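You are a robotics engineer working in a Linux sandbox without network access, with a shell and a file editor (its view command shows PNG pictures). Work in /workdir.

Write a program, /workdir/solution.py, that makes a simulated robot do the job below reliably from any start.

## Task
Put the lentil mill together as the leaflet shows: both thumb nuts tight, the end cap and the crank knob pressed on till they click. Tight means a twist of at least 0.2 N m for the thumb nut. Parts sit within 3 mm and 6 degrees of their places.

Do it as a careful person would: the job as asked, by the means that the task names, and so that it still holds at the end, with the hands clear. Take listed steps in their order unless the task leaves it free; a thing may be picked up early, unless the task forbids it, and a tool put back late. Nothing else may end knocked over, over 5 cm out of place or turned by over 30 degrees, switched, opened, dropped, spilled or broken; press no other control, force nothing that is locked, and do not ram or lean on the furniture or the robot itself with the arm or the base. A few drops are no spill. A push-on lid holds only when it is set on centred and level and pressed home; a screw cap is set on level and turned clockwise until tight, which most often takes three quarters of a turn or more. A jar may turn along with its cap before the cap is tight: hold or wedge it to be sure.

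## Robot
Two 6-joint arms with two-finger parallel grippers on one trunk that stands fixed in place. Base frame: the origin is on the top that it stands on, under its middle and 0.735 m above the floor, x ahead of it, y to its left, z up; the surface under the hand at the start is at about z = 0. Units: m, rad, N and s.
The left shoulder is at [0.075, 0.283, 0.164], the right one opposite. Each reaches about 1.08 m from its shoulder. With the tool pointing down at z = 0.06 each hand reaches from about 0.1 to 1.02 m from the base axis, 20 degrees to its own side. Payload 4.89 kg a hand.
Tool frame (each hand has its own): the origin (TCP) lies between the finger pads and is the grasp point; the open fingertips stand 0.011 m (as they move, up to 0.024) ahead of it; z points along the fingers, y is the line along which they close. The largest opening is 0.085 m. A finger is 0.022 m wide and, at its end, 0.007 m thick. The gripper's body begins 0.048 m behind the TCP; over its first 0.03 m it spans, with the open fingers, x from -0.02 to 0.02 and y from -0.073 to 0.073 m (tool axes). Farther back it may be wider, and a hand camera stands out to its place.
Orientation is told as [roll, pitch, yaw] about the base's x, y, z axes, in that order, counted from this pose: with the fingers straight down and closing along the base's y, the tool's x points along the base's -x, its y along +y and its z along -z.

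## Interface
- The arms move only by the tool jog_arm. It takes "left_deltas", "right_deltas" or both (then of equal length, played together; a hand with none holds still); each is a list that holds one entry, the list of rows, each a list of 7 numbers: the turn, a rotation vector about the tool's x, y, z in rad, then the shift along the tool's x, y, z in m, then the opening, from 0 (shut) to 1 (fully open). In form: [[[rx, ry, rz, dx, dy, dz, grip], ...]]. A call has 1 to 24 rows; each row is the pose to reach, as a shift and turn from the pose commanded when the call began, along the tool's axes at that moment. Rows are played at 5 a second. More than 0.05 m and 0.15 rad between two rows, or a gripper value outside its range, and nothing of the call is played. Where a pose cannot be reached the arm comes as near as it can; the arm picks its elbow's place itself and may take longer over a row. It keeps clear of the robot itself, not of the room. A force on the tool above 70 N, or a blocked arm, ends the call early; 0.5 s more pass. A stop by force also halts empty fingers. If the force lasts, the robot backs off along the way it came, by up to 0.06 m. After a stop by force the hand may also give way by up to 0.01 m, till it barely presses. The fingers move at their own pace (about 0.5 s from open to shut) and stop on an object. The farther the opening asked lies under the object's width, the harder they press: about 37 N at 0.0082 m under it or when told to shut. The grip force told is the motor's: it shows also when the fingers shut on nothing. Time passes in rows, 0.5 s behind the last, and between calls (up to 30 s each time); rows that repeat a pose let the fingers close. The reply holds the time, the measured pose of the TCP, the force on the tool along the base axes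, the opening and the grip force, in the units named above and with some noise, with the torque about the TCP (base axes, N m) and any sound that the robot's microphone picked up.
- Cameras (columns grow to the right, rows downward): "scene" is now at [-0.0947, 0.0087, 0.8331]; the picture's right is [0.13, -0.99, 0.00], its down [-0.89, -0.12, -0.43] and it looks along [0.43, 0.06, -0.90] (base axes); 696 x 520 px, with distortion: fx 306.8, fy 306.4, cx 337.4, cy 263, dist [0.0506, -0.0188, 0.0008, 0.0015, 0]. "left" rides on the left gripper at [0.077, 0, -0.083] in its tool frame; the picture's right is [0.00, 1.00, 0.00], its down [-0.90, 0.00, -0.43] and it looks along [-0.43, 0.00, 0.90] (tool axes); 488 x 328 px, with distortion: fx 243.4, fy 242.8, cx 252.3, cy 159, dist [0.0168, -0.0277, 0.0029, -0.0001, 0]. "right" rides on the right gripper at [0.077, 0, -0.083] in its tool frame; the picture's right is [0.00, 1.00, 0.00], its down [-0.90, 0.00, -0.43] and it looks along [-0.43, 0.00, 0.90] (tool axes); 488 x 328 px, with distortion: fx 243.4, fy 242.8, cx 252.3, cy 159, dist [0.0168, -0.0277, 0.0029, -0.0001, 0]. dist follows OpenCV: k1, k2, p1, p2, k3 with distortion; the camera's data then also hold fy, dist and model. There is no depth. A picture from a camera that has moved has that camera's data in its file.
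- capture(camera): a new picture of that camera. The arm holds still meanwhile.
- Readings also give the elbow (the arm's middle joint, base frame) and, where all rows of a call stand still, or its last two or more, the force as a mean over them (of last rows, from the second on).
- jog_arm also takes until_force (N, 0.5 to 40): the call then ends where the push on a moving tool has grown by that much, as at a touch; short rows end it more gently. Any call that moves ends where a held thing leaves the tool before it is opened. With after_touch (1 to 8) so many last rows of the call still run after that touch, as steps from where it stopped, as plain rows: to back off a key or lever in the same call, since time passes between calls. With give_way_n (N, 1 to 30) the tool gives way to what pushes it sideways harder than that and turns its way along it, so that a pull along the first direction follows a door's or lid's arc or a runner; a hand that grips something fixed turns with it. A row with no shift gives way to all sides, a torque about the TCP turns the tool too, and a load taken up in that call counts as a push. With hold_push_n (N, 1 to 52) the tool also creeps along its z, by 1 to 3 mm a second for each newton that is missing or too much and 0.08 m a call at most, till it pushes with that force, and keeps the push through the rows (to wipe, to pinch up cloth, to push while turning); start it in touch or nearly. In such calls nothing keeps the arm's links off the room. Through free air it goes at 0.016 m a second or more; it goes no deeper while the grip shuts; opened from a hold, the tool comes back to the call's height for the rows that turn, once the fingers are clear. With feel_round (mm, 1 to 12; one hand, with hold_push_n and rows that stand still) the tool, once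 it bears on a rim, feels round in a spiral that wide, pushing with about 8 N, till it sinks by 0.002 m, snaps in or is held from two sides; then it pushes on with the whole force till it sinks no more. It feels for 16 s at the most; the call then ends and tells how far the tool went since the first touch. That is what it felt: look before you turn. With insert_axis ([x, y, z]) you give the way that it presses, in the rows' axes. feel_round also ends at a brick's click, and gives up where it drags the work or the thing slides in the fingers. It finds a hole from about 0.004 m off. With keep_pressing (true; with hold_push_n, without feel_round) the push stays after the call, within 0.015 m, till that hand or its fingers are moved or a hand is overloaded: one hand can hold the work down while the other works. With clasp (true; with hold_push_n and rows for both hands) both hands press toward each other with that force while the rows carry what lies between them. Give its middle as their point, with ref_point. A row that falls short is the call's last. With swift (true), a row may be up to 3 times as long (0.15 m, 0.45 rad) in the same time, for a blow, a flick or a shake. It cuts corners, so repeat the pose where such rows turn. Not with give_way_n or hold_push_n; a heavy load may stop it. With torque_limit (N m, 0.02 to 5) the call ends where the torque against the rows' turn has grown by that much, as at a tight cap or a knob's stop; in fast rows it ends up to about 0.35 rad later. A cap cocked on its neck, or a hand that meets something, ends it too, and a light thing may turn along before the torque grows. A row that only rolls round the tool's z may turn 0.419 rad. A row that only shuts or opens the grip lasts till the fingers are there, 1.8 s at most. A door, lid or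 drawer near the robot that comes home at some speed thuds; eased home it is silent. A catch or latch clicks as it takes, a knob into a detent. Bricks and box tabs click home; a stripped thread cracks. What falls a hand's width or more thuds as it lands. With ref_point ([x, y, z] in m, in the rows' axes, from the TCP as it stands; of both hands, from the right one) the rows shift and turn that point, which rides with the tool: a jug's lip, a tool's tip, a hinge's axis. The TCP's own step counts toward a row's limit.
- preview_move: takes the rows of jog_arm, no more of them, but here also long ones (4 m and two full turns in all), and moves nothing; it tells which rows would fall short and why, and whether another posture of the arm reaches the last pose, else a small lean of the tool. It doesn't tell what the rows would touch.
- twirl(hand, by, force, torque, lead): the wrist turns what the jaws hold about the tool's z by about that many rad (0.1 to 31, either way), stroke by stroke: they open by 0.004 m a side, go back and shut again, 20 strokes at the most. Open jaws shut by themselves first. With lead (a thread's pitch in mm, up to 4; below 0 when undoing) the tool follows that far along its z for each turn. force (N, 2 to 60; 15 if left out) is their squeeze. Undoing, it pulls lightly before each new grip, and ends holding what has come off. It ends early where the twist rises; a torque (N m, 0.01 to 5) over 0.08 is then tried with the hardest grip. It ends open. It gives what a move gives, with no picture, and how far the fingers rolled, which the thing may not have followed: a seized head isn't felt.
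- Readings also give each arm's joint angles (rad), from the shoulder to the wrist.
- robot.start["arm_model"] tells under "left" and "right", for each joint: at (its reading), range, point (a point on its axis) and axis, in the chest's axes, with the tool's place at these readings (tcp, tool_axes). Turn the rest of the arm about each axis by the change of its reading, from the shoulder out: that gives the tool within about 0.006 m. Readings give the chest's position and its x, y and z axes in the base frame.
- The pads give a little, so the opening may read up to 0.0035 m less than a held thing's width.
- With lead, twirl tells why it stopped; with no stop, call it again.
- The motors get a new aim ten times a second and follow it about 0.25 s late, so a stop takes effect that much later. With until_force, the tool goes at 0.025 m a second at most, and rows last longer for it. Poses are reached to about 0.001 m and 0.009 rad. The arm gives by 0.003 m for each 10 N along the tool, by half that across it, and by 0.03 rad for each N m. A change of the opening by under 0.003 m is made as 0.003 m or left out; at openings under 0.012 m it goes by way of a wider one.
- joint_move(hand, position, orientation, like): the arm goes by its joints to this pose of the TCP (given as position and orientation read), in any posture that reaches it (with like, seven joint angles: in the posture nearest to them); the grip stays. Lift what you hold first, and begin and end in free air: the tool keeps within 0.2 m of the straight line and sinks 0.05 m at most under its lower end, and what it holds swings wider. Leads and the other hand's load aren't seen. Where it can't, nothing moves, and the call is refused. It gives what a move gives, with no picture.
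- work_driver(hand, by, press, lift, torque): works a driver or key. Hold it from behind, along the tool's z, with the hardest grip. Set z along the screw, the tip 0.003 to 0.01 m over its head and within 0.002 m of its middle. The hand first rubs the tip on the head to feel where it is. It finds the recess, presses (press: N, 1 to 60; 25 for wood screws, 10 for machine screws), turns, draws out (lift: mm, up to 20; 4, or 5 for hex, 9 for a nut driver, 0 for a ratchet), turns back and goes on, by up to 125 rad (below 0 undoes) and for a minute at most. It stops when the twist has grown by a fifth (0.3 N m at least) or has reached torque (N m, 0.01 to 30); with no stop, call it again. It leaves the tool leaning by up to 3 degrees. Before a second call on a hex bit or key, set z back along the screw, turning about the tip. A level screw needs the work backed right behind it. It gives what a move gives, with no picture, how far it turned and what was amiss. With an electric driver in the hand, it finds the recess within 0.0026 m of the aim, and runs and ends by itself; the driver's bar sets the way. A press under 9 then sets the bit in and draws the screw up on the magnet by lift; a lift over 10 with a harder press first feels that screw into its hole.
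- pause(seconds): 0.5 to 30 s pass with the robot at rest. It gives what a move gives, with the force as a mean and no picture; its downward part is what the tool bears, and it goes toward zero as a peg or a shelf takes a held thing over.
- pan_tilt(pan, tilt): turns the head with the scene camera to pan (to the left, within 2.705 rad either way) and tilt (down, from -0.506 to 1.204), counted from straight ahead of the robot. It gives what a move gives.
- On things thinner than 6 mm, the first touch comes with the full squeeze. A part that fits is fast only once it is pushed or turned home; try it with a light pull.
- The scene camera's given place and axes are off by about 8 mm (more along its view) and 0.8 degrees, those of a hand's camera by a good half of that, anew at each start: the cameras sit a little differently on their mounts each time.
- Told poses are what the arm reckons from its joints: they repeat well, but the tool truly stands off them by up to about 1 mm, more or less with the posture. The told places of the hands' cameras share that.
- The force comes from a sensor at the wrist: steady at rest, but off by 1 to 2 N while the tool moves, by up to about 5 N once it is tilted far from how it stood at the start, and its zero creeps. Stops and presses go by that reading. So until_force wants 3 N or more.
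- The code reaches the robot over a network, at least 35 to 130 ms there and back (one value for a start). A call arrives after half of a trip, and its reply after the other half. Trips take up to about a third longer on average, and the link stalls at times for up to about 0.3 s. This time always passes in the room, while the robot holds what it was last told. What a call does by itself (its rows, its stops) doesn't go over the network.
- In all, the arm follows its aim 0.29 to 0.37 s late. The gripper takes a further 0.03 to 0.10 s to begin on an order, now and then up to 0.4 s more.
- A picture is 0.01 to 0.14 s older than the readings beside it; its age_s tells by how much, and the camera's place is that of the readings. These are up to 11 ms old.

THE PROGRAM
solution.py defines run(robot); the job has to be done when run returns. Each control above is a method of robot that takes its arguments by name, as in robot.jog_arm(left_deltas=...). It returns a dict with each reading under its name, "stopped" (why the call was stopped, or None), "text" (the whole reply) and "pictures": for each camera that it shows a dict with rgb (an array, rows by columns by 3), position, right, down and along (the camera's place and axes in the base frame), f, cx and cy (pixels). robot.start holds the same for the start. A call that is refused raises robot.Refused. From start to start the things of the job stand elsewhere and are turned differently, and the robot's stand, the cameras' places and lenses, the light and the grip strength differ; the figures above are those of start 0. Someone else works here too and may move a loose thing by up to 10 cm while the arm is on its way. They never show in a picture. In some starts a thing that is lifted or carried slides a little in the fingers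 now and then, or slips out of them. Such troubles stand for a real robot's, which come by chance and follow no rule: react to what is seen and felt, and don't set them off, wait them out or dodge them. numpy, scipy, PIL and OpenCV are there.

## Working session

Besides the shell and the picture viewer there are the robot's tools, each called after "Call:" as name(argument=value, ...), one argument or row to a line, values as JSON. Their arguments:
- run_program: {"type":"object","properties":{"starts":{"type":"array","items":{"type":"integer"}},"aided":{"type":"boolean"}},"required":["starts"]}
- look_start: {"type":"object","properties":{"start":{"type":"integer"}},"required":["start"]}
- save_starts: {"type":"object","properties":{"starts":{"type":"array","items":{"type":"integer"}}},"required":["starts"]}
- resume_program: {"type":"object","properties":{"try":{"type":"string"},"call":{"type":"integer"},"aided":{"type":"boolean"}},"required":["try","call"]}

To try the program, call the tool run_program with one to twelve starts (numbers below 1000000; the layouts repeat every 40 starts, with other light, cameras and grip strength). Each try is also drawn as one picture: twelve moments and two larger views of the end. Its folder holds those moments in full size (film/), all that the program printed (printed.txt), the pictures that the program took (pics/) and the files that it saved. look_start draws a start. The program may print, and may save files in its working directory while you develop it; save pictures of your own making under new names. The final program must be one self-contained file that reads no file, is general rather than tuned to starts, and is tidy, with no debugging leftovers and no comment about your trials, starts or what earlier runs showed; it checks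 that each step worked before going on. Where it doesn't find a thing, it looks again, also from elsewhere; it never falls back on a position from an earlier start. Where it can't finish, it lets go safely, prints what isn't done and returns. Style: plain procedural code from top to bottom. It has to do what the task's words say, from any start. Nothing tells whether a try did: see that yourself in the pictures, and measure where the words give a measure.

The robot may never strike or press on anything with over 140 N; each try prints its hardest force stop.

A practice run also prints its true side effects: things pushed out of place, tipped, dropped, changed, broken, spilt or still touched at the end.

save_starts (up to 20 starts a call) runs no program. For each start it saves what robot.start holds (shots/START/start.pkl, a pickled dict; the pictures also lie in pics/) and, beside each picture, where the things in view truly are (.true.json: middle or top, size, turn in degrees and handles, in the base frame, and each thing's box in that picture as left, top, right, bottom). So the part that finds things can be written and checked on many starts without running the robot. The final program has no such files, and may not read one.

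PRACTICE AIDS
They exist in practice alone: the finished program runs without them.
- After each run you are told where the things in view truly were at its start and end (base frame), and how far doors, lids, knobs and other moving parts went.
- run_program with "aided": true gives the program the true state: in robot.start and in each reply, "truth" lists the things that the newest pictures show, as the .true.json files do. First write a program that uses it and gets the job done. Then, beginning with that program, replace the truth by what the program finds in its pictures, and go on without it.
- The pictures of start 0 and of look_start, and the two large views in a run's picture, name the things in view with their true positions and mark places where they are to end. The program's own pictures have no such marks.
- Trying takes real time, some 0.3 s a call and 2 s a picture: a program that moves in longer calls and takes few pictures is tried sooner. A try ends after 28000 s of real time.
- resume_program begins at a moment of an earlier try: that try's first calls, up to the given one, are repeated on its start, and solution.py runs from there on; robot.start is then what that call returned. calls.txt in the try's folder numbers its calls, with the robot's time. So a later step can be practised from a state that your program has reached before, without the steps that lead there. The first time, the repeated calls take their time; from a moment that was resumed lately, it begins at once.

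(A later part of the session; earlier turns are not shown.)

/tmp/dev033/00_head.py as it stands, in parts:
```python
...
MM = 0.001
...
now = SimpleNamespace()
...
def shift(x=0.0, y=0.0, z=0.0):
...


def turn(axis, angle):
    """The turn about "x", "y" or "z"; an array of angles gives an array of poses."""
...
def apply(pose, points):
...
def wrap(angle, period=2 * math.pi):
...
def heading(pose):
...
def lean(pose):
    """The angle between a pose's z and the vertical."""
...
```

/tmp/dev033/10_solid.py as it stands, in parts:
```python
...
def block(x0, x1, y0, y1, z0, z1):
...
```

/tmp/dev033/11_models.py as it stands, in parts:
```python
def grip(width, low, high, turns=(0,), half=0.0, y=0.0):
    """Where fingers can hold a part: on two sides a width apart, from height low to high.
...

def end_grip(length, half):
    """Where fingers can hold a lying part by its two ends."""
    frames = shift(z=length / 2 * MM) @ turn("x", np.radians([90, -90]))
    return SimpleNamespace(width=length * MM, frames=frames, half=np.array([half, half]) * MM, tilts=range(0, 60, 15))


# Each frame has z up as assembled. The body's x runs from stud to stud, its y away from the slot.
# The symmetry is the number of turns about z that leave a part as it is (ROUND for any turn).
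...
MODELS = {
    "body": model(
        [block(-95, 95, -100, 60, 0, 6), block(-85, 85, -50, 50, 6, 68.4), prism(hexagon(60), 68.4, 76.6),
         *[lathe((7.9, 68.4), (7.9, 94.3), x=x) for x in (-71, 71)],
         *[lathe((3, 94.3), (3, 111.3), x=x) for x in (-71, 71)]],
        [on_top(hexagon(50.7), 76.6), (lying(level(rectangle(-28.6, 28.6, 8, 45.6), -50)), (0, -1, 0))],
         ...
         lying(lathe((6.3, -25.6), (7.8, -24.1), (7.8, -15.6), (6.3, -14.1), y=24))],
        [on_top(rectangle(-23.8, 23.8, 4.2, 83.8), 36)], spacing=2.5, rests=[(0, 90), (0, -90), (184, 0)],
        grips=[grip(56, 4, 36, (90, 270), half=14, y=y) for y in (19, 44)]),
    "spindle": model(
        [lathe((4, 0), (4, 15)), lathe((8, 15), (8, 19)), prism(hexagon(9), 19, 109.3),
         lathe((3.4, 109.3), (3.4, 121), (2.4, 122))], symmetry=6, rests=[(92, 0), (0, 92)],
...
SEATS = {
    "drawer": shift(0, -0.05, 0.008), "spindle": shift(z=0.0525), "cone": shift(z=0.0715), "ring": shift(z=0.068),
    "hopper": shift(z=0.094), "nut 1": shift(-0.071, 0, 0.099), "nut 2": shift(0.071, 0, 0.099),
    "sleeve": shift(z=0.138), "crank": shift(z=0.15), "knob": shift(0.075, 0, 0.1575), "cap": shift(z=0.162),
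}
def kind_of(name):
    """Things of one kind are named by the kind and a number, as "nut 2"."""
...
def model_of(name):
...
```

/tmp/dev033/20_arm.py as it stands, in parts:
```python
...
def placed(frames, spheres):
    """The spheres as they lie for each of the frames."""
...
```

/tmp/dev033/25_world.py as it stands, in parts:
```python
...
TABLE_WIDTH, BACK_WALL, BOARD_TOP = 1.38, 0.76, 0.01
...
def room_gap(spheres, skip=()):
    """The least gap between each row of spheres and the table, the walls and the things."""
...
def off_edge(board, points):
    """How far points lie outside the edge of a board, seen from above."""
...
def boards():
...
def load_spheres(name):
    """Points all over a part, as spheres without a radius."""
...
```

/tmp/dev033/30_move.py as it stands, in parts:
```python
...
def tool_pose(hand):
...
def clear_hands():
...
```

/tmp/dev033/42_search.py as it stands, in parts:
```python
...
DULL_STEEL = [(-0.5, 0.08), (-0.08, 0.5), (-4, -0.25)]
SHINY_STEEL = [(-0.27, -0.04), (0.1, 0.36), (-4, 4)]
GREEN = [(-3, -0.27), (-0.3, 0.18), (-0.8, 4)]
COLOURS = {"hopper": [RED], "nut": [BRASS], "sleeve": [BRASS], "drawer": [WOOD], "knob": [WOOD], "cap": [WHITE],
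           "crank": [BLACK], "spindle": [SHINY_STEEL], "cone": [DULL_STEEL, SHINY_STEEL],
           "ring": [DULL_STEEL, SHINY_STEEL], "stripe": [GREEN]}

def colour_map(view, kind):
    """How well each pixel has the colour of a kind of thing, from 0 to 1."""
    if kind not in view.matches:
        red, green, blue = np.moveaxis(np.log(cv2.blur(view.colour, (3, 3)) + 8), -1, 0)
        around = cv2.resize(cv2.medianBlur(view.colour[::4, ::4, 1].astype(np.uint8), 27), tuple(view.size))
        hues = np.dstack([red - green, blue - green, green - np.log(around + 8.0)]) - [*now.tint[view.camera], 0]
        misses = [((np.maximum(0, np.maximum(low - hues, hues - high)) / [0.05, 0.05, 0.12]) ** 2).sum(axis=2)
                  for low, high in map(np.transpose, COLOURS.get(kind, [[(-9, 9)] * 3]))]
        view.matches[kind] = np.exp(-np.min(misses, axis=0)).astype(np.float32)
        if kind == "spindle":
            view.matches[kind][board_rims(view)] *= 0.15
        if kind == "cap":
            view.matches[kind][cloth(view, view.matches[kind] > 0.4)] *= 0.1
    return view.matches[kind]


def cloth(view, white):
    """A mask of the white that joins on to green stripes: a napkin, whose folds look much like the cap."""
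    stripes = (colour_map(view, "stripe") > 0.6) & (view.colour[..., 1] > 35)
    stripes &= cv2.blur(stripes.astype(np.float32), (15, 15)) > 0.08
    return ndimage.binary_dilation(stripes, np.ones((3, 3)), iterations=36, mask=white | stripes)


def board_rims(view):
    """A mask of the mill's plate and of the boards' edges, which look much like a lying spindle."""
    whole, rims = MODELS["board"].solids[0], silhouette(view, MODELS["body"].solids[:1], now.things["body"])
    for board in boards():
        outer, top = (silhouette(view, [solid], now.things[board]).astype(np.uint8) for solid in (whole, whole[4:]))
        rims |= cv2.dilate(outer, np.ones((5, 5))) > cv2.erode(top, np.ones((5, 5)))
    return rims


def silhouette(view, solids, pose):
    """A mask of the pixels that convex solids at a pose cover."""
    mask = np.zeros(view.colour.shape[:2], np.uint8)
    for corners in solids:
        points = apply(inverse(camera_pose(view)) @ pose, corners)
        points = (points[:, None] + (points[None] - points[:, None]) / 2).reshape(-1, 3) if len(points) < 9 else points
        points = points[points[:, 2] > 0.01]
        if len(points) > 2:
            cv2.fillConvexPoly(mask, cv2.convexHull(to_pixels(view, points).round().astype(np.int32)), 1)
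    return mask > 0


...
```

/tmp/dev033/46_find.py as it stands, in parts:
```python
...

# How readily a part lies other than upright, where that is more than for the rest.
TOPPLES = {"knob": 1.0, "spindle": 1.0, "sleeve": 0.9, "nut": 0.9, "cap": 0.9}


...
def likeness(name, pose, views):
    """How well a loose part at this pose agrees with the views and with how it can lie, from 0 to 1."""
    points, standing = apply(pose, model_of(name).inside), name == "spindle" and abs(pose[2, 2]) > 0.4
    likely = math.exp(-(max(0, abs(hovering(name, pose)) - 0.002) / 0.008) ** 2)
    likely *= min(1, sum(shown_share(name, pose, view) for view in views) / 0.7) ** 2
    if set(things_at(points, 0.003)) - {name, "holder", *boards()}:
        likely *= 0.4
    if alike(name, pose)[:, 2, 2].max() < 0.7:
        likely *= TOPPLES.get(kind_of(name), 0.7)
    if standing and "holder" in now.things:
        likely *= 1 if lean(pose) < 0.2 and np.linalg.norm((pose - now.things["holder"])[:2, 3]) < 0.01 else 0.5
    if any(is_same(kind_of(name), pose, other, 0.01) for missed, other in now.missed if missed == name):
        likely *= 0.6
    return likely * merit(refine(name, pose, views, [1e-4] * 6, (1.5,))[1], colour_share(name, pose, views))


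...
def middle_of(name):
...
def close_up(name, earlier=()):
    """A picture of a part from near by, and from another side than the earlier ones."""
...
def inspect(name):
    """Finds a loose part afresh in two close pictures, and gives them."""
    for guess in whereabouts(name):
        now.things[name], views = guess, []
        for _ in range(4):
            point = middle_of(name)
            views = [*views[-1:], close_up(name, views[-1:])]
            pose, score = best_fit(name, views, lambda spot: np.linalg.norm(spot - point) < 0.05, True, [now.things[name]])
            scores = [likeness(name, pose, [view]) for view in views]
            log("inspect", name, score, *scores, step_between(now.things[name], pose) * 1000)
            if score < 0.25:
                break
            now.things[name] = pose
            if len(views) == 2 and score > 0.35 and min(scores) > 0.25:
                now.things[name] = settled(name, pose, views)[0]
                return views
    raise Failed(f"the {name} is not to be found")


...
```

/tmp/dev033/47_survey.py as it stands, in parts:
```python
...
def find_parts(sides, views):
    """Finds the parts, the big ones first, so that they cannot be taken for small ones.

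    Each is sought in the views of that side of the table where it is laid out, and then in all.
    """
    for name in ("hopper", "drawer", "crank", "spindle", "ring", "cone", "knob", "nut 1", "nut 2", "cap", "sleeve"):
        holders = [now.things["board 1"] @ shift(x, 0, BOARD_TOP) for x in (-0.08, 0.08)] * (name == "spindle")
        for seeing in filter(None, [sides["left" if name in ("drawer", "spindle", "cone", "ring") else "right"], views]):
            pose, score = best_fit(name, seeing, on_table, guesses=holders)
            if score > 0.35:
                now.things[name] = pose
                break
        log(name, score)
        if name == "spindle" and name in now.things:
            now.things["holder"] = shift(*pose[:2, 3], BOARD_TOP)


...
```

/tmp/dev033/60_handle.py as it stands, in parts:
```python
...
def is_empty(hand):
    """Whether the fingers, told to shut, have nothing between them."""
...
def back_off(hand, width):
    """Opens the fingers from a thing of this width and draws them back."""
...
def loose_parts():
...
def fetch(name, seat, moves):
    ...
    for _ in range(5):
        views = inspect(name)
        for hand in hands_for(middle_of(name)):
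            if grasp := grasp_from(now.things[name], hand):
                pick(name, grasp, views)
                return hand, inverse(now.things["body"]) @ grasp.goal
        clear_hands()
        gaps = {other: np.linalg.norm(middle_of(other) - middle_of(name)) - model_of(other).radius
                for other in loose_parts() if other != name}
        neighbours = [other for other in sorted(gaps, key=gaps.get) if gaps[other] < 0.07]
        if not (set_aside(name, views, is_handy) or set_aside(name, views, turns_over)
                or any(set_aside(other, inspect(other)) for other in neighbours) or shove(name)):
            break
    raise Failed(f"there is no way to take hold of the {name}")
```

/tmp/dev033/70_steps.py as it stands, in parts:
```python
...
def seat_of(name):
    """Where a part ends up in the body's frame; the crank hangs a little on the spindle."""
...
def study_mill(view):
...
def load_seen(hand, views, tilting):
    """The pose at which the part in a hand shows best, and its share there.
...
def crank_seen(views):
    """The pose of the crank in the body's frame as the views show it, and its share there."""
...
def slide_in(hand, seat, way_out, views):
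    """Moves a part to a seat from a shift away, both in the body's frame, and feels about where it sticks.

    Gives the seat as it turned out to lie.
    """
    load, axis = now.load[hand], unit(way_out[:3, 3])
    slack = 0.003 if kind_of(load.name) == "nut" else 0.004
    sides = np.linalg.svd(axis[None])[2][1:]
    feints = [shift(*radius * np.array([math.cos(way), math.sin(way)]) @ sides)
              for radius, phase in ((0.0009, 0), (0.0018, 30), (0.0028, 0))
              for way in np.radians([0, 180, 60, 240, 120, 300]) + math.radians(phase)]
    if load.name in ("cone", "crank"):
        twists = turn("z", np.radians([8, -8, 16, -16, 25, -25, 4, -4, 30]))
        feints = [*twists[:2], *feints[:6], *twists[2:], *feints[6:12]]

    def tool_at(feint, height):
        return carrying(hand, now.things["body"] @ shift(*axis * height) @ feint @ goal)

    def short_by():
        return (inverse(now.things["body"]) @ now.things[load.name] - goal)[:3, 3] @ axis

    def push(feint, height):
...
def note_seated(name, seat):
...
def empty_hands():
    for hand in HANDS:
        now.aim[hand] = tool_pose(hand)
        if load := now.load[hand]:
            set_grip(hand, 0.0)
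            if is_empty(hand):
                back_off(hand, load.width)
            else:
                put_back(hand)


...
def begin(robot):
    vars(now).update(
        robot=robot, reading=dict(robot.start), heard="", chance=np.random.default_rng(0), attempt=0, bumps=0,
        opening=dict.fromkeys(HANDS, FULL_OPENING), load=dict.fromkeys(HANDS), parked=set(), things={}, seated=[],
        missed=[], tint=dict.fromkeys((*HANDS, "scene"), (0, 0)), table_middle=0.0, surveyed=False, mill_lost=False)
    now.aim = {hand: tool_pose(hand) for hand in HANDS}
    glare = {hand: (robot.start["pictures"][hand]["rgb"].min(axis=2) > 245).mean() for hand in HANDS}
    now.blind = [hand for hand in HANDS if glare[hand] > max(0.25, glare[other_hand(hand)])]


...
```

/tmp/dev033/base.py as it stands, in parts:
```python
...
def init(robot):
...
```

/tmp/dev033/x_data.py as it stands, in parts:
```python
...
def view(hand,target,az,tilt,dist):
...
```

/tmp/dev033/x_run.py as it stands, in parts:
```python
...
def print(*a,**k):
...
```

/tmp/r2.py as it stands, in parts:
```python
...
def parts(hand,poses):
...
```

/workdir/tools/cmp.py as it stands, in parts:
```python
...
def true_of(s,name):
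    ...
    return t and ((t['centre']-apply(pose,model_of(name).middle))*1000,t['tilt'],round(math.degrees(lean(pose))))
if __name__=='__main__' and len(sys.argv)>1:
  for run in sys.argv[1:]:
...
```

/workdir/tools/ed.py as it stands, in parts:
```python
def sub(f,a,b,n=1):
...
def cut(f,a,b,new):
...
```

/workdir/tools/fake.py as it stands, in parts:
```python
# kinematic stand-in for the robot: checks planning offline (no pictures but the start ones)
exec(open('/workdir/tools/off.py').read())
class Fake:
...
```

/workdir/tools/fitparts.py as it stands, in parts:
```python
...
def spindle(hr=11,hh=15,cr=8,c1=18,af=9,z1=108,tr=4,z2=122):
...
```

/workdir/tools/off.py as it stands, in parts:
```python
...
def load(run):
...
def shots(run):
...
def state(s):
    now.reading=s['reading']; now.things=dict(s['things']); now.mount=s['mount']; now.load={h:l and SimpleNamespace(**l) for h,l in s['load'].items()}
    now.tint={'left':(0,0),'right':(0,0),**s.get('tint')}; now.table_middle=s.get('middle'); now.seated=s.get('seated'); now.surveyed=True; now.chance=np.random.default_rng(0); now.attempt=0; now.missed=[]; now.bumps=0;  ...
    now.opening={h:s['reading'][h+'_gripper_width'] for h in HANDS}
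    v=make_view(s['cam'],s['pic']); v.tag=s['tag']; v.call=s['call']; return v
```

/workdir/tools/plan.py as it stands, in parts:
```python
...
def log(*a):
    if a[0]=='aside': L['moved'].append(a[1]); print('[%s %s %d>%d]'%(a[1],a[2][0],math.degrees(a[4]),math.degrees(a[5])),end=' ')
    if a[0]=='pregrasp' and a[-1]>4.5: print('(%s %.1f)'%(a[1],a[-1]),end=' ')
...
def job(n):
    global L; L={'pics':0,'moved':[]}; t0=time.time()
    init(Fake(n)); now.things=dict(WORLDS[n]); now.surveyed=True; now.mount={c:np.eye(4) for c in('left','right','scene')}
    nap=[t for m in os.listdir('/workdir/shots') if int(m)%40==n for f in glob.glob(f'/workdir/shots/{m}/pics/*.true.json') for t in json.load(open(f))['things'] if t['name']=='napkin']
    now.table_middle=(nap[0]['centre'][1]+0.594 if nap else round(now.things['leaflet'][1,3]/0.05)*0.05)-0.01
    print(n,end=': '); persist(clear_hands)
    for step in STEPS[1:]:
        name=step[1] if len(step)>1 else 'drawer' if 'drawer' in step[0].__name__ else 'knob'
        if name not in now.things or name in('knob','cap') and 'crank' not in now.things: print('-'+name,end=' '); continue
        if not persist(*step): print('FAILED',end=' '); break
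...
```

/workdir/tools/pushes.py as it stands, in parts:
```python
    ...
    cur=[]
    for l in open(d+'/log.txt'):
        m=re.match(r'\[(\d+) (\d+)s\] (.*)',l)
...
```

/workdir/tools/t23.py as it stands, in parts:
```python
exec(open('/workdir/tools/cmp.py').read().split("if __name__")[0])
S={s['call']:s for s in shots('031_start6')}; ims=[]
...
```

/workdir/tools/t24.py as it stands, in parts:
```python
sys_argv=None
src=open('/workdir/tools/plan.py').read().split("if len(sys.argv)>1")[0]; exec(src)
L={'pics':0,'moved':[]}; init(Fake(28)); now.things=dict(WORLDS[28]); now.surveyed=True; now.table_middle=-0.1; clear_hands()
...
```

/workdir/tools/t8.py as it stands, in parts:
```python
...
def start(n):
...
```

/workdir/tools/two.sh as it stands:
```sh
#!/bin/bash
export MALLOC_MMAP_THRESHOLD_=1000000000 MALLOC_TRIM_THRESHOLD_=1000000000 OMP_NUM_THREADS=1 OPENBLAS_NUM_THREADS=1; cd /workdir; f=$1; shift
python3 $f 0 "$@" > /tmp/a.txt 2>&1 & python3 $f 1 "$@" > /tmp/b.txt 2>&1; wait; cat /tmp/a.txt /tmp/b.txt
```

```bash
cd /workdir && cat > /tmp/h.py <<'EOF'
exec(open('/workdir/tools/cmp.py').read().split("if __name__")[0])
import re
log=lambda *a:None
for d in sorted(glob.glob('/workdir/runs/03[123]_*'))[int(sys.argv[1])::2]:
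    L=open(d+'/log.txt').read(); S=None
    for name in ('knob','cap'):
        ms=list(re.finditer(r'\[(\d+) \d+s\] load %s 1 False (\S+) \[(.*)\]'%name,L))
        if not ms: continue
        m=ms[-1]; n=len(re.findall(r'\] push %s '%name,L[m.start():])); S=S or {s['call']:s for s in shots(d[14:])}; s=S[int(m[1])]; v=state(s); hand=s['cam']
        if not now.load[hand]: continue
        study_mill(v); P=load_seen(hand,[v],False)[0]; C,sh=crank_seen([v]); B=now.things['body']; R=B[:3,:3].T
        tk=true_of(s,name); tc=true_of(s,'crank'); tb=true_of(s,'body')
        if not(tk and tc and tb): continue
        ek=R@(tk['centre']-apply(P,model_of(name).middle))*1000; ec=R@(tc['centre']-apply(B@C,MODELS['crank'].middle))*1000
        T=tool_pose(hand)
        print(name,d[20:].replace('rt',''),hand[0],'n',n,'part',ek.round(1),'crank',ec.round(1),'dyaw %.1f'%wrap(tc['yaw']-math.degrees(heading(B@C)),360),'sh %.2f'%sh,'y',(R@T[:3,1]).round(1),'z',(R@T[:3,2]).round(1),'pady %.1f'%float(m[3].split()[4]))
EOF
tools/two.sh /tmp/h.py | sort
```

```text
cap a0 r n 1 part [ 0.2 -0.3 -0.8] crank [ 0.6 -1.1 -0.6] dyaw 1.2 sh 0.61 y [-0.9 -0.5 -0. ] z [-0.5  0.8 -0.3] pady -0.0
cap a1 r n 14 part [-1.   0.2 -0.2] crank [ 1.2 -0.3 -0.4] dyaw 1.9 sh 0.61 y [-0.9 -0.5  0. ] z [-0.5  0.8 -0.3] pady -0.5
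cap a10 r n 1 part [-0.4 -0.3  0.9] crank [0.2 0.4 0.6] dyaw 0.8 sh 0.63 y [-1. -0. -0.] z [ 0. -0. -1.] pady -0.0
cap a12 r n 1 part [ 1.  -1.2  0.2] crank [ 0.7 -1.   0.6] dyaw 1.0 sh 0.60 y [-0.7 -0.7 -0. ] z [ 0.  0. -1.] pady 0.0
cap a13 r n 1 part [ 0.   0.7 -0.9] crank [ 1.  -0.   0.8] dyaw 1.3 sh 0.44 y [-0.5 -0.9 -0. ] z [-0.  0. -1.] pady 0.5
cap a15 r n 5 part [ 0.6  1.4 -0.3] crank [1.1 0.7 1. ] dyaw 1.2 sh 0.59 y [-0.7 -0.7  0. ] z [-0. -0. -1.] pady 1.2
cap a16 r n 1 part [ 0.3 -0.4 -0.3] crank [ 0.  -0.5 -0.7] dyaw 0.8 sh 0.60 y [-0.9 -0.5 -0. ] z [-0.  0. -1.] pady -0.2
cap a17 r n 1 part [ 1.1  0.6 -1.2] crank [ 1.5  0.7 -0.1] dyaw 1.6 sh 0.61 y [-1.  -0.3 -0. ] z [-0.2  0.9 -0.3] pady 0.9
cap a18 r n 1 part [ 0.   1.2 -0.6] crank [ 0.9 -0.7  0.7] dyaw 1.1 sh 0.24 y [-1.  -0.3 -0. ] z [-0.3  0.9 -0.3] pady 0.0
cap a19 r n 1 part [ 0.7  1.4 -1.4] crank [1.7 0.5 0.5] dyaw 1.1 sh 0.56 y [-0.9 -0.5  0. ] z [-0. -0. -1.] pady 0.8
cap a2 r n 5 part [-0.1 -0.4 -0.7] crank [ 1.8 -0.4  1.7] dyaw 0.8 sh 0.55 y [-0.5 -0.9  0. ] z [-0. -0. -1.] pady 0.2
cap a22 r n 1 part [ 0.5 -1.  -1.8] crank [-0.1 -1.2  0.4] dyaw 0.1 sh 0.62 y [-1.  -0.3  0. ] z [ 0.1 -0.2 -1. ] pady -0.1
cap a23 r n 1 part [-0.9 -0.8  0.8] crank [-0.  -1.4  1.9] dyaw 0.5 sh 0.45 y [-0.5 -0.9  0. ] z [-0. -0. -1.] pady -0.8
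cap a24 r n 1 part [ 2.  -0.2  0.2] crank [0.6 0.8 0.2] dyaw 1.3 sh 0.52 y [-0.7 -0.7 -0. ] z [-0.4  0.4 -0.9] pady 0.8
cap a25 r n 1 part [1.  0.3 1.5] crank [1.5 0.  2.4] dyaw 0.8 sh 0.57 y [-0.3 -1.   0. ] z [-0. -0. -1.] pady -0.3
cap a28 r n 1 part [ 0.3 -0.6 -0.3] crank [ 0.9 -0.4  0.2] dyaw -0.7 sh 0.36 y [-0. -1.  0.] z [ 1. -0.  0.] pady -0.2
cap a29 r n 1 part [ 0.2  0.2 -0.1] crank [0.8 0.7 1.2] dyaw 0.3 sh 0.60 y [-0.3 -1.  -0. ] z [ 0.2 -0.1 -1. ] pady -0.5
cap a3 r n 1 part [ 0.1 -0.3  5.1] crank [0.2 1.  0.4] dyaw 0.2 sh 0.59 y [-1.  -0.3 -0. ] z [ 0.1 -0.5 -0.9] pady -0.2
cap a30 r n 1 part [ 0.2  1.2 -2.3] crank [ 1.5 -0.2  0.5] dyaw 1.1 sh 0.49 y [-0.7 -0.7  0. ] z [ 0.2 -0.2 -1. ] pady 1.0
cap a31 l n 3 part [-0.4 -0.4 -0.4] crank [ 1.2  0.2 -0.1] dyaw 0.5 sh 0.38 y [-0.  1.  0.] z [ 0.  0. -1.] pady 0.2
cap a32 r n 1 part [ 0.   0.7 -0.4] crank [ 1.6 -0.1  1.4] dyaw -0.4 sh 0.20 y [-1. -0. -0.] z [-0.   1.  -0.3] pady 0.4
cap a33 r n 1 part [ 1.   0.1 -1.2] crank [ 2.2 -0.2  0. ] dyaw 0.4 sh 0.55 y [-0.9 -0.5 -0. ] z [ 0.3 -0.4 -0.9] pady 0.9
cap a34 r n 7 part [ 0.2 -0.7  0. ] crank [ 3.2 -1.   0.1] dyaw -0.5 sh -0.00 y [-1.  -0.3  0. ] z [ 0.1 -0.5 -0.9] pady 0.0
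cap a35 r n 3 part [ 0.5  0.5 -0.7] crank [1.1 0.2 1.5] dyaw 0.9 sh 0.56 y [-0.5 -0.9  0. ] z [-0. -0. -1.] pady 0.6
cap a4 r n 1 part [-0.3  0.6  0.3] crank [0.1 0.4 1.4] dyaw 1.4 sh 0.54 y [-0.7 -0.7  0. ] z [ 0. -0. -1.] pady -0.4
cap a5 r n 3 part [-0.4  0.6 -0.5] crank [0.7 1.  1.7] dyaw 0.2 sh 0.53 y [-0.5 -0.9  0. ] z [-0. -0. -1.] pady 0.6
cap a6 r n 1 part [ 0.4  1.8 -0.9] crank [ 1.   1.  -0.2] dyaw 1.1 sh 0.62 y [-0.7 -0.7 -0. ] z [ 0.  0. -1.] pady 1.1
cap a7 r n 1 part [ 0.  -0.2 -0.2] crank [ 1.9 -1.6 -0.6] dyaw -0.0 sh 0.54 y [-0.7 -0.7  0. ] z [ 0.5 -0.5 -0.7] pady -0.0
cap a8 r n 1 part [-0.2  0.3 -1. ] crank [0.6 1.7 1.1] dyaw 2.1 sh 0.38 y [-0.  1. -0.] z [ 1.   0.  -0.3] pady -0.6
cap a9 r n 5 part [ 0.3  0.6 -4.4] crank [ 1.6 -0.2 -0.3] dyaw 0.6 sh 0.55 y [-1.  -0.3  0. ] z [ 0.1 -0.3 -1. ] pady 0.4
knob a0 r n 1 part [ 0.5 -0.8 -0.4] crank [ 0.7 -0.5 -0.1] dyaw -0.2 sh 0.58 y [-0.7 -0.7  0. ] z [ 0.7 -0.7 -0.3] pady 0.1
knob a1 r n 4 part [ 0.3 -1.1 -0.3] crank [ 0.8 -0.9  0.6] dyaw -0.3 sh 0.63 y [-0.5 -0.9  0. ] z [ 0.8 -0.5 -0.3] pady -0.6
knob a10 r n 3 part [-1.3  0.3 -1. ] crank [-0.1  0.  -0.1] dyaw 0.7 sh 0.47 y [-0.7 -0.7  0. ] z [ 0.7 -0.7 -0. ] pady 0.0
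knob a12 r n 1 part [ 0.3 -0.6 -1.4] crank [ 1.3 -0.5 -0.9] dyaw -0.1 sh 0.46 y [-0.3 -1.   0. ] z [ 0.8 -0.2 -0.6] pady -0.2
knob a13 r n 1 part [ 0.5  1.  -1.8] crank [0.6 0.3 1.5] dyaw 0.5 sh 0.50 y [-0.5 -0.9  0. ] z [ 0.8 -0.5 -0.3] pady 0.7
knob a15 r n 1 part [ 0.9  0.8 -1.7] crank [ 1.   0.5 -0.1] dyaw -0.5 sh 0.69 y [-0.5 -0.9  0. ] z [ 0.8 -0.5 -0.3] pady 0.9
knob a16 r n 1 part [-0.4 -0.1 -0.5] crank [ 0.7 -0.9 -0.1] dyaw -0.5 sh 0.68 y [-0.9 -0.5  0.1] z [-0.4  0.6 -0.7] pady -0.6
knob a17 r n 19 part [ 0.2  1.1 -0.2] crank [ 2.   0.2 -0.7] dyaw -0.0 sh 0.66 y [-0.7 -0.7  0. ] z [ 0.7 -0.7 -0.3] pady 1.3
knob a18 r n 1 part [ 0.6 -0.  -0.4] crank [0.4 0.7 1.9] dyaw 0.4 sh 0.43 y [-0.7 -0.7  0.1] z [ 0.7 -0.7 -0. ] pady 0.3
knob a19 r n 1 part [ 0.2  0.5 -1.1] crank [ 0.6  0.2 -0. ] dyaw 0.2 sh 0.57 y [-1.  -0.3  0.1] z [-0.2  0.5 -0.9] pady 0.9
knob a2 r n 13 part [ 0.8 -0.8 -0.5] crank [ 1.3 -0.5  1.1] dyaw 0.2 sh 0.62 y [-0.5 -0.9  0. ] z [-0.7  0.4 -0.7] pady 0.1
knob a22 r n 2 part [-0.9 -1.  -1.3] crank [ 0.2 -1.  -0.6] dyaw -0.5 sh 0.68 y [-0.5 -0.9  0. ] z [-0.5  0.3 -0.8] pady -0.6
knob a23 r n 2 part [-1.  -1.2 -0.1] crank [ 0.2 -0.8  1.2] dyaw 0.2 sh 0.56 y [-0.7 -0.7  0.1] z [-0.6  0.6 -0.5] pady -1.1
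knob a24 r n 12 part [-0.2  0.9 -0.6] crank [0.6 0.2 0.3] dyaw -0.5 sh 0.65 y [-0.7 -0.7  0. ] z [-0.5  0.5 -0.7] pady 0.5
knob a25 r n 3 part [-0.3  0.4 -0.5] crank [ 4.3 -1.9  0.6] dyaw -0.3 sh 0.68 y [-0.5 -0.9  0. ] z [-0.8  0.4 -0.4] pady -0.1
knob a27 r n 1 part [-0.  -1.7  0.6] crank [ 0.4 -1.2  1.3] dyaw -0.9 sh 0.56 y [-0.7  0.7  0. ] z [-0.7 -0.7 -0.2] pady 1.2
knob a28 r n 2 part [ 0.9 -0.1 -0.5] crank [1.5 0.2 0.3] dyaw 0.8 sh 0.43 y [-0.3 -1.   0. ] z [ 0.8 -0.2 -0.6] pady 0.3
knob a29 r n 1 part [-0.  -1.2 -0.2] crank [ 0.5 -1.1  0.6] dyaw 0.0 sh 0.59 y [-1.  -0.3  0.1] z [-0.2  0.5 -0.9] pady -0.4
knob a3 r n 3 part [-0.4  1.  -0.7] crank [0.  0.2 0.3] dyaw 0.2 sh 0.69 y [-1.   0.   0.1] z [-0.1  0.3 -1. ] pady -0.5
knob a30 r n 1 part [ 1.   0.8 -1.3] crank [0.5 0.5 1.1] dyaw -0.2 sh 0.42 y [-0.5 -0.9  0. ] z [ 0.7 -0.4 -0.5] pady 0.8
knob a31 r n 3 part [ 0.4  1.2 -1.5] crank [ 1.   0.5 -1.1] dyaw 0.2 sh 0.62 y [-1.  -0.3  0.1] z [-0.2  0.5 -0.9] pady 0.9
knob a32 r n 1 part [0.4 1.2 0.2] crank [ 0.3  0.8 -0. ] dyaw 0.5 sh 0.53 y [-0.7 -0.7  0. ] z [ 0.7 -0.7 -0.3] pady 0.7
knob a33 r n 2 part [ 1.5  0.6 -1.1] crank [ 1.6 -1.  -0.4] dyaw -0.1 sh 0.53 y [-1.   0.   0.1] z [-0.1  0.5 -0.9] pady 1.0
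knob a34 l n 1 part [ 0.6 -0.3 -0.3] crank [-0.1 -1.7 -0.5] dyaw 0.8 sh 0.60 y [-0.5  0.9  0. ] z [ 0.8  0.5 -0.3] pady -0.2
knob a35 r n 3 part [ 0.3 -0.2  0. ] crank [ 1.5 -0.9  1.1] dyaw -0.0 sh 0.64 y [-0.7 -0.7  0. ] z [-0.5  0.5 -0.7] pady 0.8
knob a4 r n 1 part [ 0.4 -0.1 -2.3] crank [ 0.3  0.7 -0.1] dyaw -0.7 sh 0.60 y [-0.5 -0.9  0. ] z [ 0.8 -0.5 -0.3] pady 0.0
knob a5 r n 1 part [-0.2  0.8 -1.1] crank [0.4 0.2 1.3] dyaw -0.2 sh 0.54 y [-0.7  0.7  0. ] z [-0.7 -0.7  0.1] pady -0.4
knob a6 r n 1 part [ 0.4  1.3 -1.8] crank [ 1.3  1.7 -0.5] dyaw 0.5 sh 0.65 y [-0.5 -0.9  0. ] z [ 0.8 -0.5 -0.3] pady 1.0
knob a7 r n 4 part [-0.  -0.3  0.1] crank [ 0.9 -1.1 -0.1] dyaw 0.2 sh 0.63 y [-0.5 -0.9  0. ] z [ 0.8 -0.5 -0.3] pady -0.2
knob a8 l n 1 part [ 0.5  0.2 -0.5] crank [0.5 0.  0.4] dyaw 0.4 sh 0.70 y [-0.5  0.9  0. ] z [ 0.8  0.5 -0.3] pady -0.2
knob a9 l n 1 part [-0.5 -0.3 -1.3] crank [ 0.2 -0.3 -1.1] dyaw 0.6 sh 0.65 y [-0.5  0.9  0. ] z [-0.1  0.  -1. ] pady 0.5
```

```bash
cd /workdir && python3 - <<'EOF'
exec(open('tools/ed.py').read())
cut('42_search.py','''        if kind == "spindle":
            view.matches''','def silhouette','''        if kind == "spindle":
            view.matches[kind][rims(view)] *= 0.15
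        if kind in ("cap", "spindle", "cone", "ring"):
            view.matches[kind][cloth(view)] *= 0.1
    return view.matches[kind]


def cloth(view):
    """A mask of the grey that joins on to green stripes: a napkin, whose folds look much like small parts."""
    stripes = (colour_map(view, "stripe") > 0.6) & (view.colour[..., 1] > 35)
    stripes &= cv2.blur(stripes.astype(np.float32), (15, 15)) > 0.08
    return ndimage.binary_dilation(stripes, np.ones((3, 3)), 36, stripes | (colour_map(view, "linen") > 0.4))


def rims(view):
    """A mask of the mill's plate and of the edges of table and boards, which look much like a lying spindle."""
    whole, mask = MODELS["board"].solids[0], silhouette(view, MODELS["body"].solids[:1], now.things["body"])
    for board in boards():
        outer, top = (silhouette(view, [solid], now.things[board]).astype(np.uint8) for solid in (whole, whole[4:]))
        mask |= cv2.dilate(outer, np.ones((5, 5))) > cv2.erode(top, np.ones((5, 5)))
    edges = [block(x, x + 100, y - 20, y + 20, 0, 1) * MM
             for x in range(-100, 800, 100) for y in np.array([-0.5, 0.5]) * TABLE_WIDTH / MM]
    return mask | silhouette(view, edges, shift(y=now.table_middle))


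''')
sub('42_search.py','''"ring": [DULL_STEEL, SHINY_STEEL], "stripe": [GREEN]}''','''"ring": [DULL_STEEL, SHINY_STEEL], "stripe": [GREEN], "linen": [GREY]}''')
sub('42_search.py','''GREEN = [''','''GREY = [(-0.3, -0.08), (0.05, 0.38), (-4, 4)]
GREEN = [''')
sub('46_find.py','''# How readily a part lies other than upright, where that is more than for the rest.
TOPPLES = {"knob": 1.0, "spindle": 1.0, "sleeve": 0.9, "nut": 0.9, "cap": 0.9}
''','''# How readily a part that has not been dropped lies other than upright, where that is more than for the rest.
TOPPLES = {"knob": 1.0, "sleeve": 0.9, "nut": 0.9, "cap": 0.9}
''')
sub('46_find.py','''        likely *= TOPPLES.get(kind_of(name), 0.7)
''','''        likely *= TOPPLES.get(kind_of(name), 0.95 if name in now.dropped else 0.7)
''')
sub('46_find.py','''            views = [*views[-1:], close_up(name, views[-1:])]
''','''            try:
                views = [*views[-1:], close_up(name, views[-1:])]
            except Failed:
                break
''')
sub('47_survey.py','''        if name == "spindle" and name in now.things:
''','''        if name == "spindle" and name in now.things and lean(pose) < 0.2:
''')
sub('70_steps.py','''            if is_empty(hand):
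                back_off(hand, load.width)
''','''            if is_empty(hand):
                now.dropped.add(load.name)
                back_off(hand, load.width)
''')
sub('70_steps.py','missed=[], tint','missed=[], dropped=set(), tint')
sub('70_steps.py','''    sides = np.linalg.svd(axis[None])[2][1:]
    feints = [shift(*radius * np.array([math.cos(way), math.sin(way)]) @ sides)
              for radius, phase in ((0.0009, 0), (0.0018, 30), (0.0028, 0))
              for way in np.radians([0, 180, 60, 240, 120, 300]) + math.radians(phase)]
''','''    lattice = np.array(list(itertools.product(range(-3, 4), repeat=2))) @ [[1, 0], [0.5, 0.866]] * 0.0009
    sides = np.linalg.svd(axis[None])[2][1:]
    feints = [shift(*step @ sides) for step in sorted(lattice, key=np.linalg.norm)[1:31]]
''')
sub('70_steps.py','''*twists[2:], *feints[6:12]]''','''*twists[2:], *feints[6:18]]''')
cut('10_solid.py','def end_grip',None,'''def end_grip(length, half, middle=(0, 0), tilts=range(0, 60, 15)):
    """Where fingers can hold a lying part by its two ends, which reach half along x and y from their middle."""
    frames = shift(*np.array([*middle, length / 2]) * MM) @ turn("x", np.radians([90, -90]))
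    return SimpleNamespace(width=length * MM, frames=frames, half=np.ones(2) * half * MM, tilts=tilts)


''')
sub('11_models.py','''spacing=2.5, rests=[(0, 90), (0, -90), (184, 0)],
        grips=[grip(56, 4, 36, (90, 270), half=14, y=y) for y in (19, 44)]),''','''spacing=2.5,
        rests=[(-90, 0), (0, 91), (0, -91), (184, 0)],
        grips=[*[grip(56, 4, 36, (90, 270), half=14, y=y) for y in (19, 44)],
               *[end_grip(36, (2, 14), (x, 30), range(-135, 136, 15)) for x in (-26, 26)]]),''')
s=open('tools/off.py').read().replace("now.missed=[];","now.missed=[]; now.dropped=set();"); open('tools/off.py','w').write(s)
EOF
cat > tools/rests.py <<'EOF'
# every part from every rest: can fetch get it?
import sys; B_=sys.argv[1:]; sys.argv=sys.argv[:1]
exec(open('/workdir/tools/plan.py').read())
def setup(n):
    global L; L={'pics':0,'moved':[]}
    init(Fake(n)); now.things=dict(WORLDS[n]); now.surveyed=True; now.mount={c:np.eye(4) for c in('left','right','scene')}
    nap=[t for m in os.listdir('/workdir/shots') if int(m)%40==n for f in glob.glob(f'/workdir/shots/{m}/pics/*.true.json') for t in json.load(open(f))['things'] if t['name']=='napkin']
    now.table_middle=(nap[0]['centre'][1]+0.594 if nap else round(now.things['leaflet'][1,3]/0.05)*0.05)-0.01
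    clear_hands()
GOOD=[n for n in range(40) if all(k in WORLDS[n] for k in [*SEATS,'board 1','board 2'])]
def log(*a):
    if a[0]=='aside': L['moved'].append(a[1]); print('[%s %s %d>%d]'%(a[1][:3],a[2][0],math.degrees(a[4]),math.degrees(a[5])),end=' ')
    if a[0]=='shoved': print('S',end=' ')
def case(name,k,seed):
    rng=np.random.default_rng([seed,k,len(name)]); n=rng.choice(GOOD); setup(n); order=[s for s in SEATS if s!='knob' and s!='cap']+['knob','cap']
    for o in order[:order.index(name)]: note_seated(o,seat_of(o))
    home=middle_of(name); now.things.pop(name)
    while True:
        p=home+(middle_of('body')-home)*rng.uniform(0,0.7)+rng.normal(0,0.06,3); P=shift(*p[:2])@turn('z',rng.uniform(0,6.28))@model_of(name).rests[k]
        o=np.min([off_edge(b,apply(P,model_of(name).corners)) for b in boards()],axis=0)
        if o.max()<0: P=shift(z=BOARD_TOP)@P
        elif o.min()<0: continue
        if 0.12<p[0]<0.55 and np.hypot(p[0]-.06,abs(p[1])-.42)>0.13 and room_gap(placed((shift(z=0.003)@P)[None],load_spheres(name)))[0]>0.002: break
    now.things[name]=P; now.dropped.add(name); t0=time.time()
    print(name,'rest',k,'w',n,p[:2].round(2),end=' ')
    step=(start_drawer,) if name=='drawer' else (press_on,name) if name in('knob','cap') else (put_on,name)
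    try: step[0](*step[1:]); print('ok %.0fs'%(time.time()-t0),flush=True)
    except Failed as e: print('FAIL',e,'%.0fs'%(time.time()-t0),flush=True)
if B_:
    names=[a.replace('_',' ') for a in B_[2:]] or [s for s in SEATS if s!='nut 2']
    C=[(name,k,seed) for name in names for k in range(1,len(model_of(name).rests)) for seed in eval(B_[1])]
    for c in C[int(B_[0])::2]: case(*c)
EOF
timeout 575 tools/two.sh tools/rests.py "range(3)" drawer
```

```text
drawer rest 1 w 17 [0.34 0.29] S S S S S FAIL there is no way to take hold of the drawer 6s
drawer rest 1 w 33 [0.32 0.31] [spi l 0>0] [spi l 0>0] [spi l 0>0] [spi l 0>0] [spi l 0>0] FAIL there is no way to take hold of the drawer 25s
drawer rest 2 w 9 [0.25 0.22] [spi l 0>0] [spi l 0>0] [spi l 0>0] [spi l 0>0] [spi l 0>0] FAIL there is no way to take hold of the drawer 21s
drawer rest 3 w 3 [0.39 0.32] S S S S S FAIL there is no way to take hold of the drawer 59s
drawer rest 3 w 29 [0.22 0.18] [con l 25>0] [spi l 0>0] [spi l 0>0] [spi l 0>0] [spi l 0>0] FAIL there is no way to take hold of the drawer 58s
drawer rest 1 w 30 [0.43 0.33] [con l 0>0] [nut r 0>0] [spi l 0>0] [spi l 0>0] [spi l 0>0] [spi l 0>0] [spi l 0>0] FAIL there is no way to take hold of the drawer 34s
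drawer rest 2 w 22 [0.33 0.24] [sle r 0>0] [spi l 0>0] [spi l 0>0] [spi l 0>0] [spi l 0>0] [spi l 0>0] FAIL there is no way to take hold of the drawer 23s
drawer rest 2 w 18 [0.44 0.06] S S S S S FAIL there is no way to take hold of the drawer 2s
drawer rest 3 w 3 [0.39 0.25] [spi l 0>0] [spi l 0>0] [spi l 0>0] [spi l 0>0] [spi l 0>0] FAIL there is no way to take hold of the drawer 74sTraceback (most recent call last):
  File "<stdin>", line 65, in <module>
  File "<string>", line 4, in cut
ValueError: substring not found
```

```bash
cd /workdir && grep -n "def end_grip" dev/*.py && python3 - <<'EOF'
exec(open('tools/ed.py').read())
cut('11_models.py','def end_grip','# Each frame has z up','''def end_grip(length, half, middle=(0, 0), tilts=range(0, 60, 15)):
    """Where fingers can hold a lying part by its two ends, which reach half along x and y from their middle."""
    frames = shift(*np.array([*middle, length / 2]) * MM) @ turn("x", np.radians([90, -90]))
    return SimpleNamespace(width=length * MM, frames=frames, half=np.ones(2) * half * MM, tilts=tilts)


''')
sub('11_models.py','''spacing=2.5, rests=[(0, 90), (0, -90), (184, 0)],
        grips=[grip(56, 4, 36, (90, 270), half=14, y=y) for y in (19, 44)]),''','''spacing=2.5,
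        rests=[(-90, 0), (0, 91), (0, -91), (184, 0)],
        grips=[*[grip(56, 4, 36, (90, 270), half=14, y=y) for y in (19, 44)],
               *[end_grip(36, (2, 14), (x, 30), range(-135, 136, 15)) for x in (-26, 26)]]),''')
sub('60_handle.py','''                for other in loose_parts() if other != name}
''','''                for other in loose_parts() if other not in (name, "spindle")}
''')
s=open('tools/off.py').read().replace("now.missed=[];","now.missed=[]; now.dropped=set();"); open('tools/off.py','w').write(s)
EOF
timeout 575 tools/two.sh tools/rests.py "range(3)" drawer
```

```text
dev/11_models.py:12:def end_grip(length, half):
drawer rest 1 w 17 [0.34 0.29] [dra l 90>0] ok 10s
drawer rest 1 w 33 [0.32 0.31] [dra l 90>0] ok 4s
drawer rest 2 w 9 [0.25 0.22] S S S S S FAIL there is no way to take hold of the drawer 169s
drawer rest 3 w 3 [0.39 0.32] [dra l 91>90] ok 5s
/workdir/dev/30_move.py:39: UserWarning: Gimbal lock detected. Setting third angle to zero since it is not possible to uniquely determine all angles.
  stopped = record(now.robot.jog_arm(**deltas(hand, steps), **options))["stopped"]
drawer rest 3 w 29 [0.22 0.18] [dra r 91>90] ok 19s
drawer rest 4 w 39 [0.27 0.22] [dra l 175>90] [dra r 89>0] ok 51s
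drawer rest 1 w 30 [0.43 0.15] [con l 0>0] [nut r 0>0] S S S S FAIL there is no way to take hold of the drawer 33s
drawer rest 2 w 22 [0.33 0.24] [sle r 0>0] [dra r 91>90] ok 20s
drawer rest 2 w 18 [0.44 0.06] [dra l 91>90] ok 8s
drawer rest 3 w 3 [0.42 0.36] [dra l 91>90] ok 4s
drawer rest 4 w 24 [0.54 0.52] [dra l 175>90] ok 5s
drawer rest 4 w 10 [0.25 0.21] [dra l 175>90] [dra l 90>90] ok 18s
```

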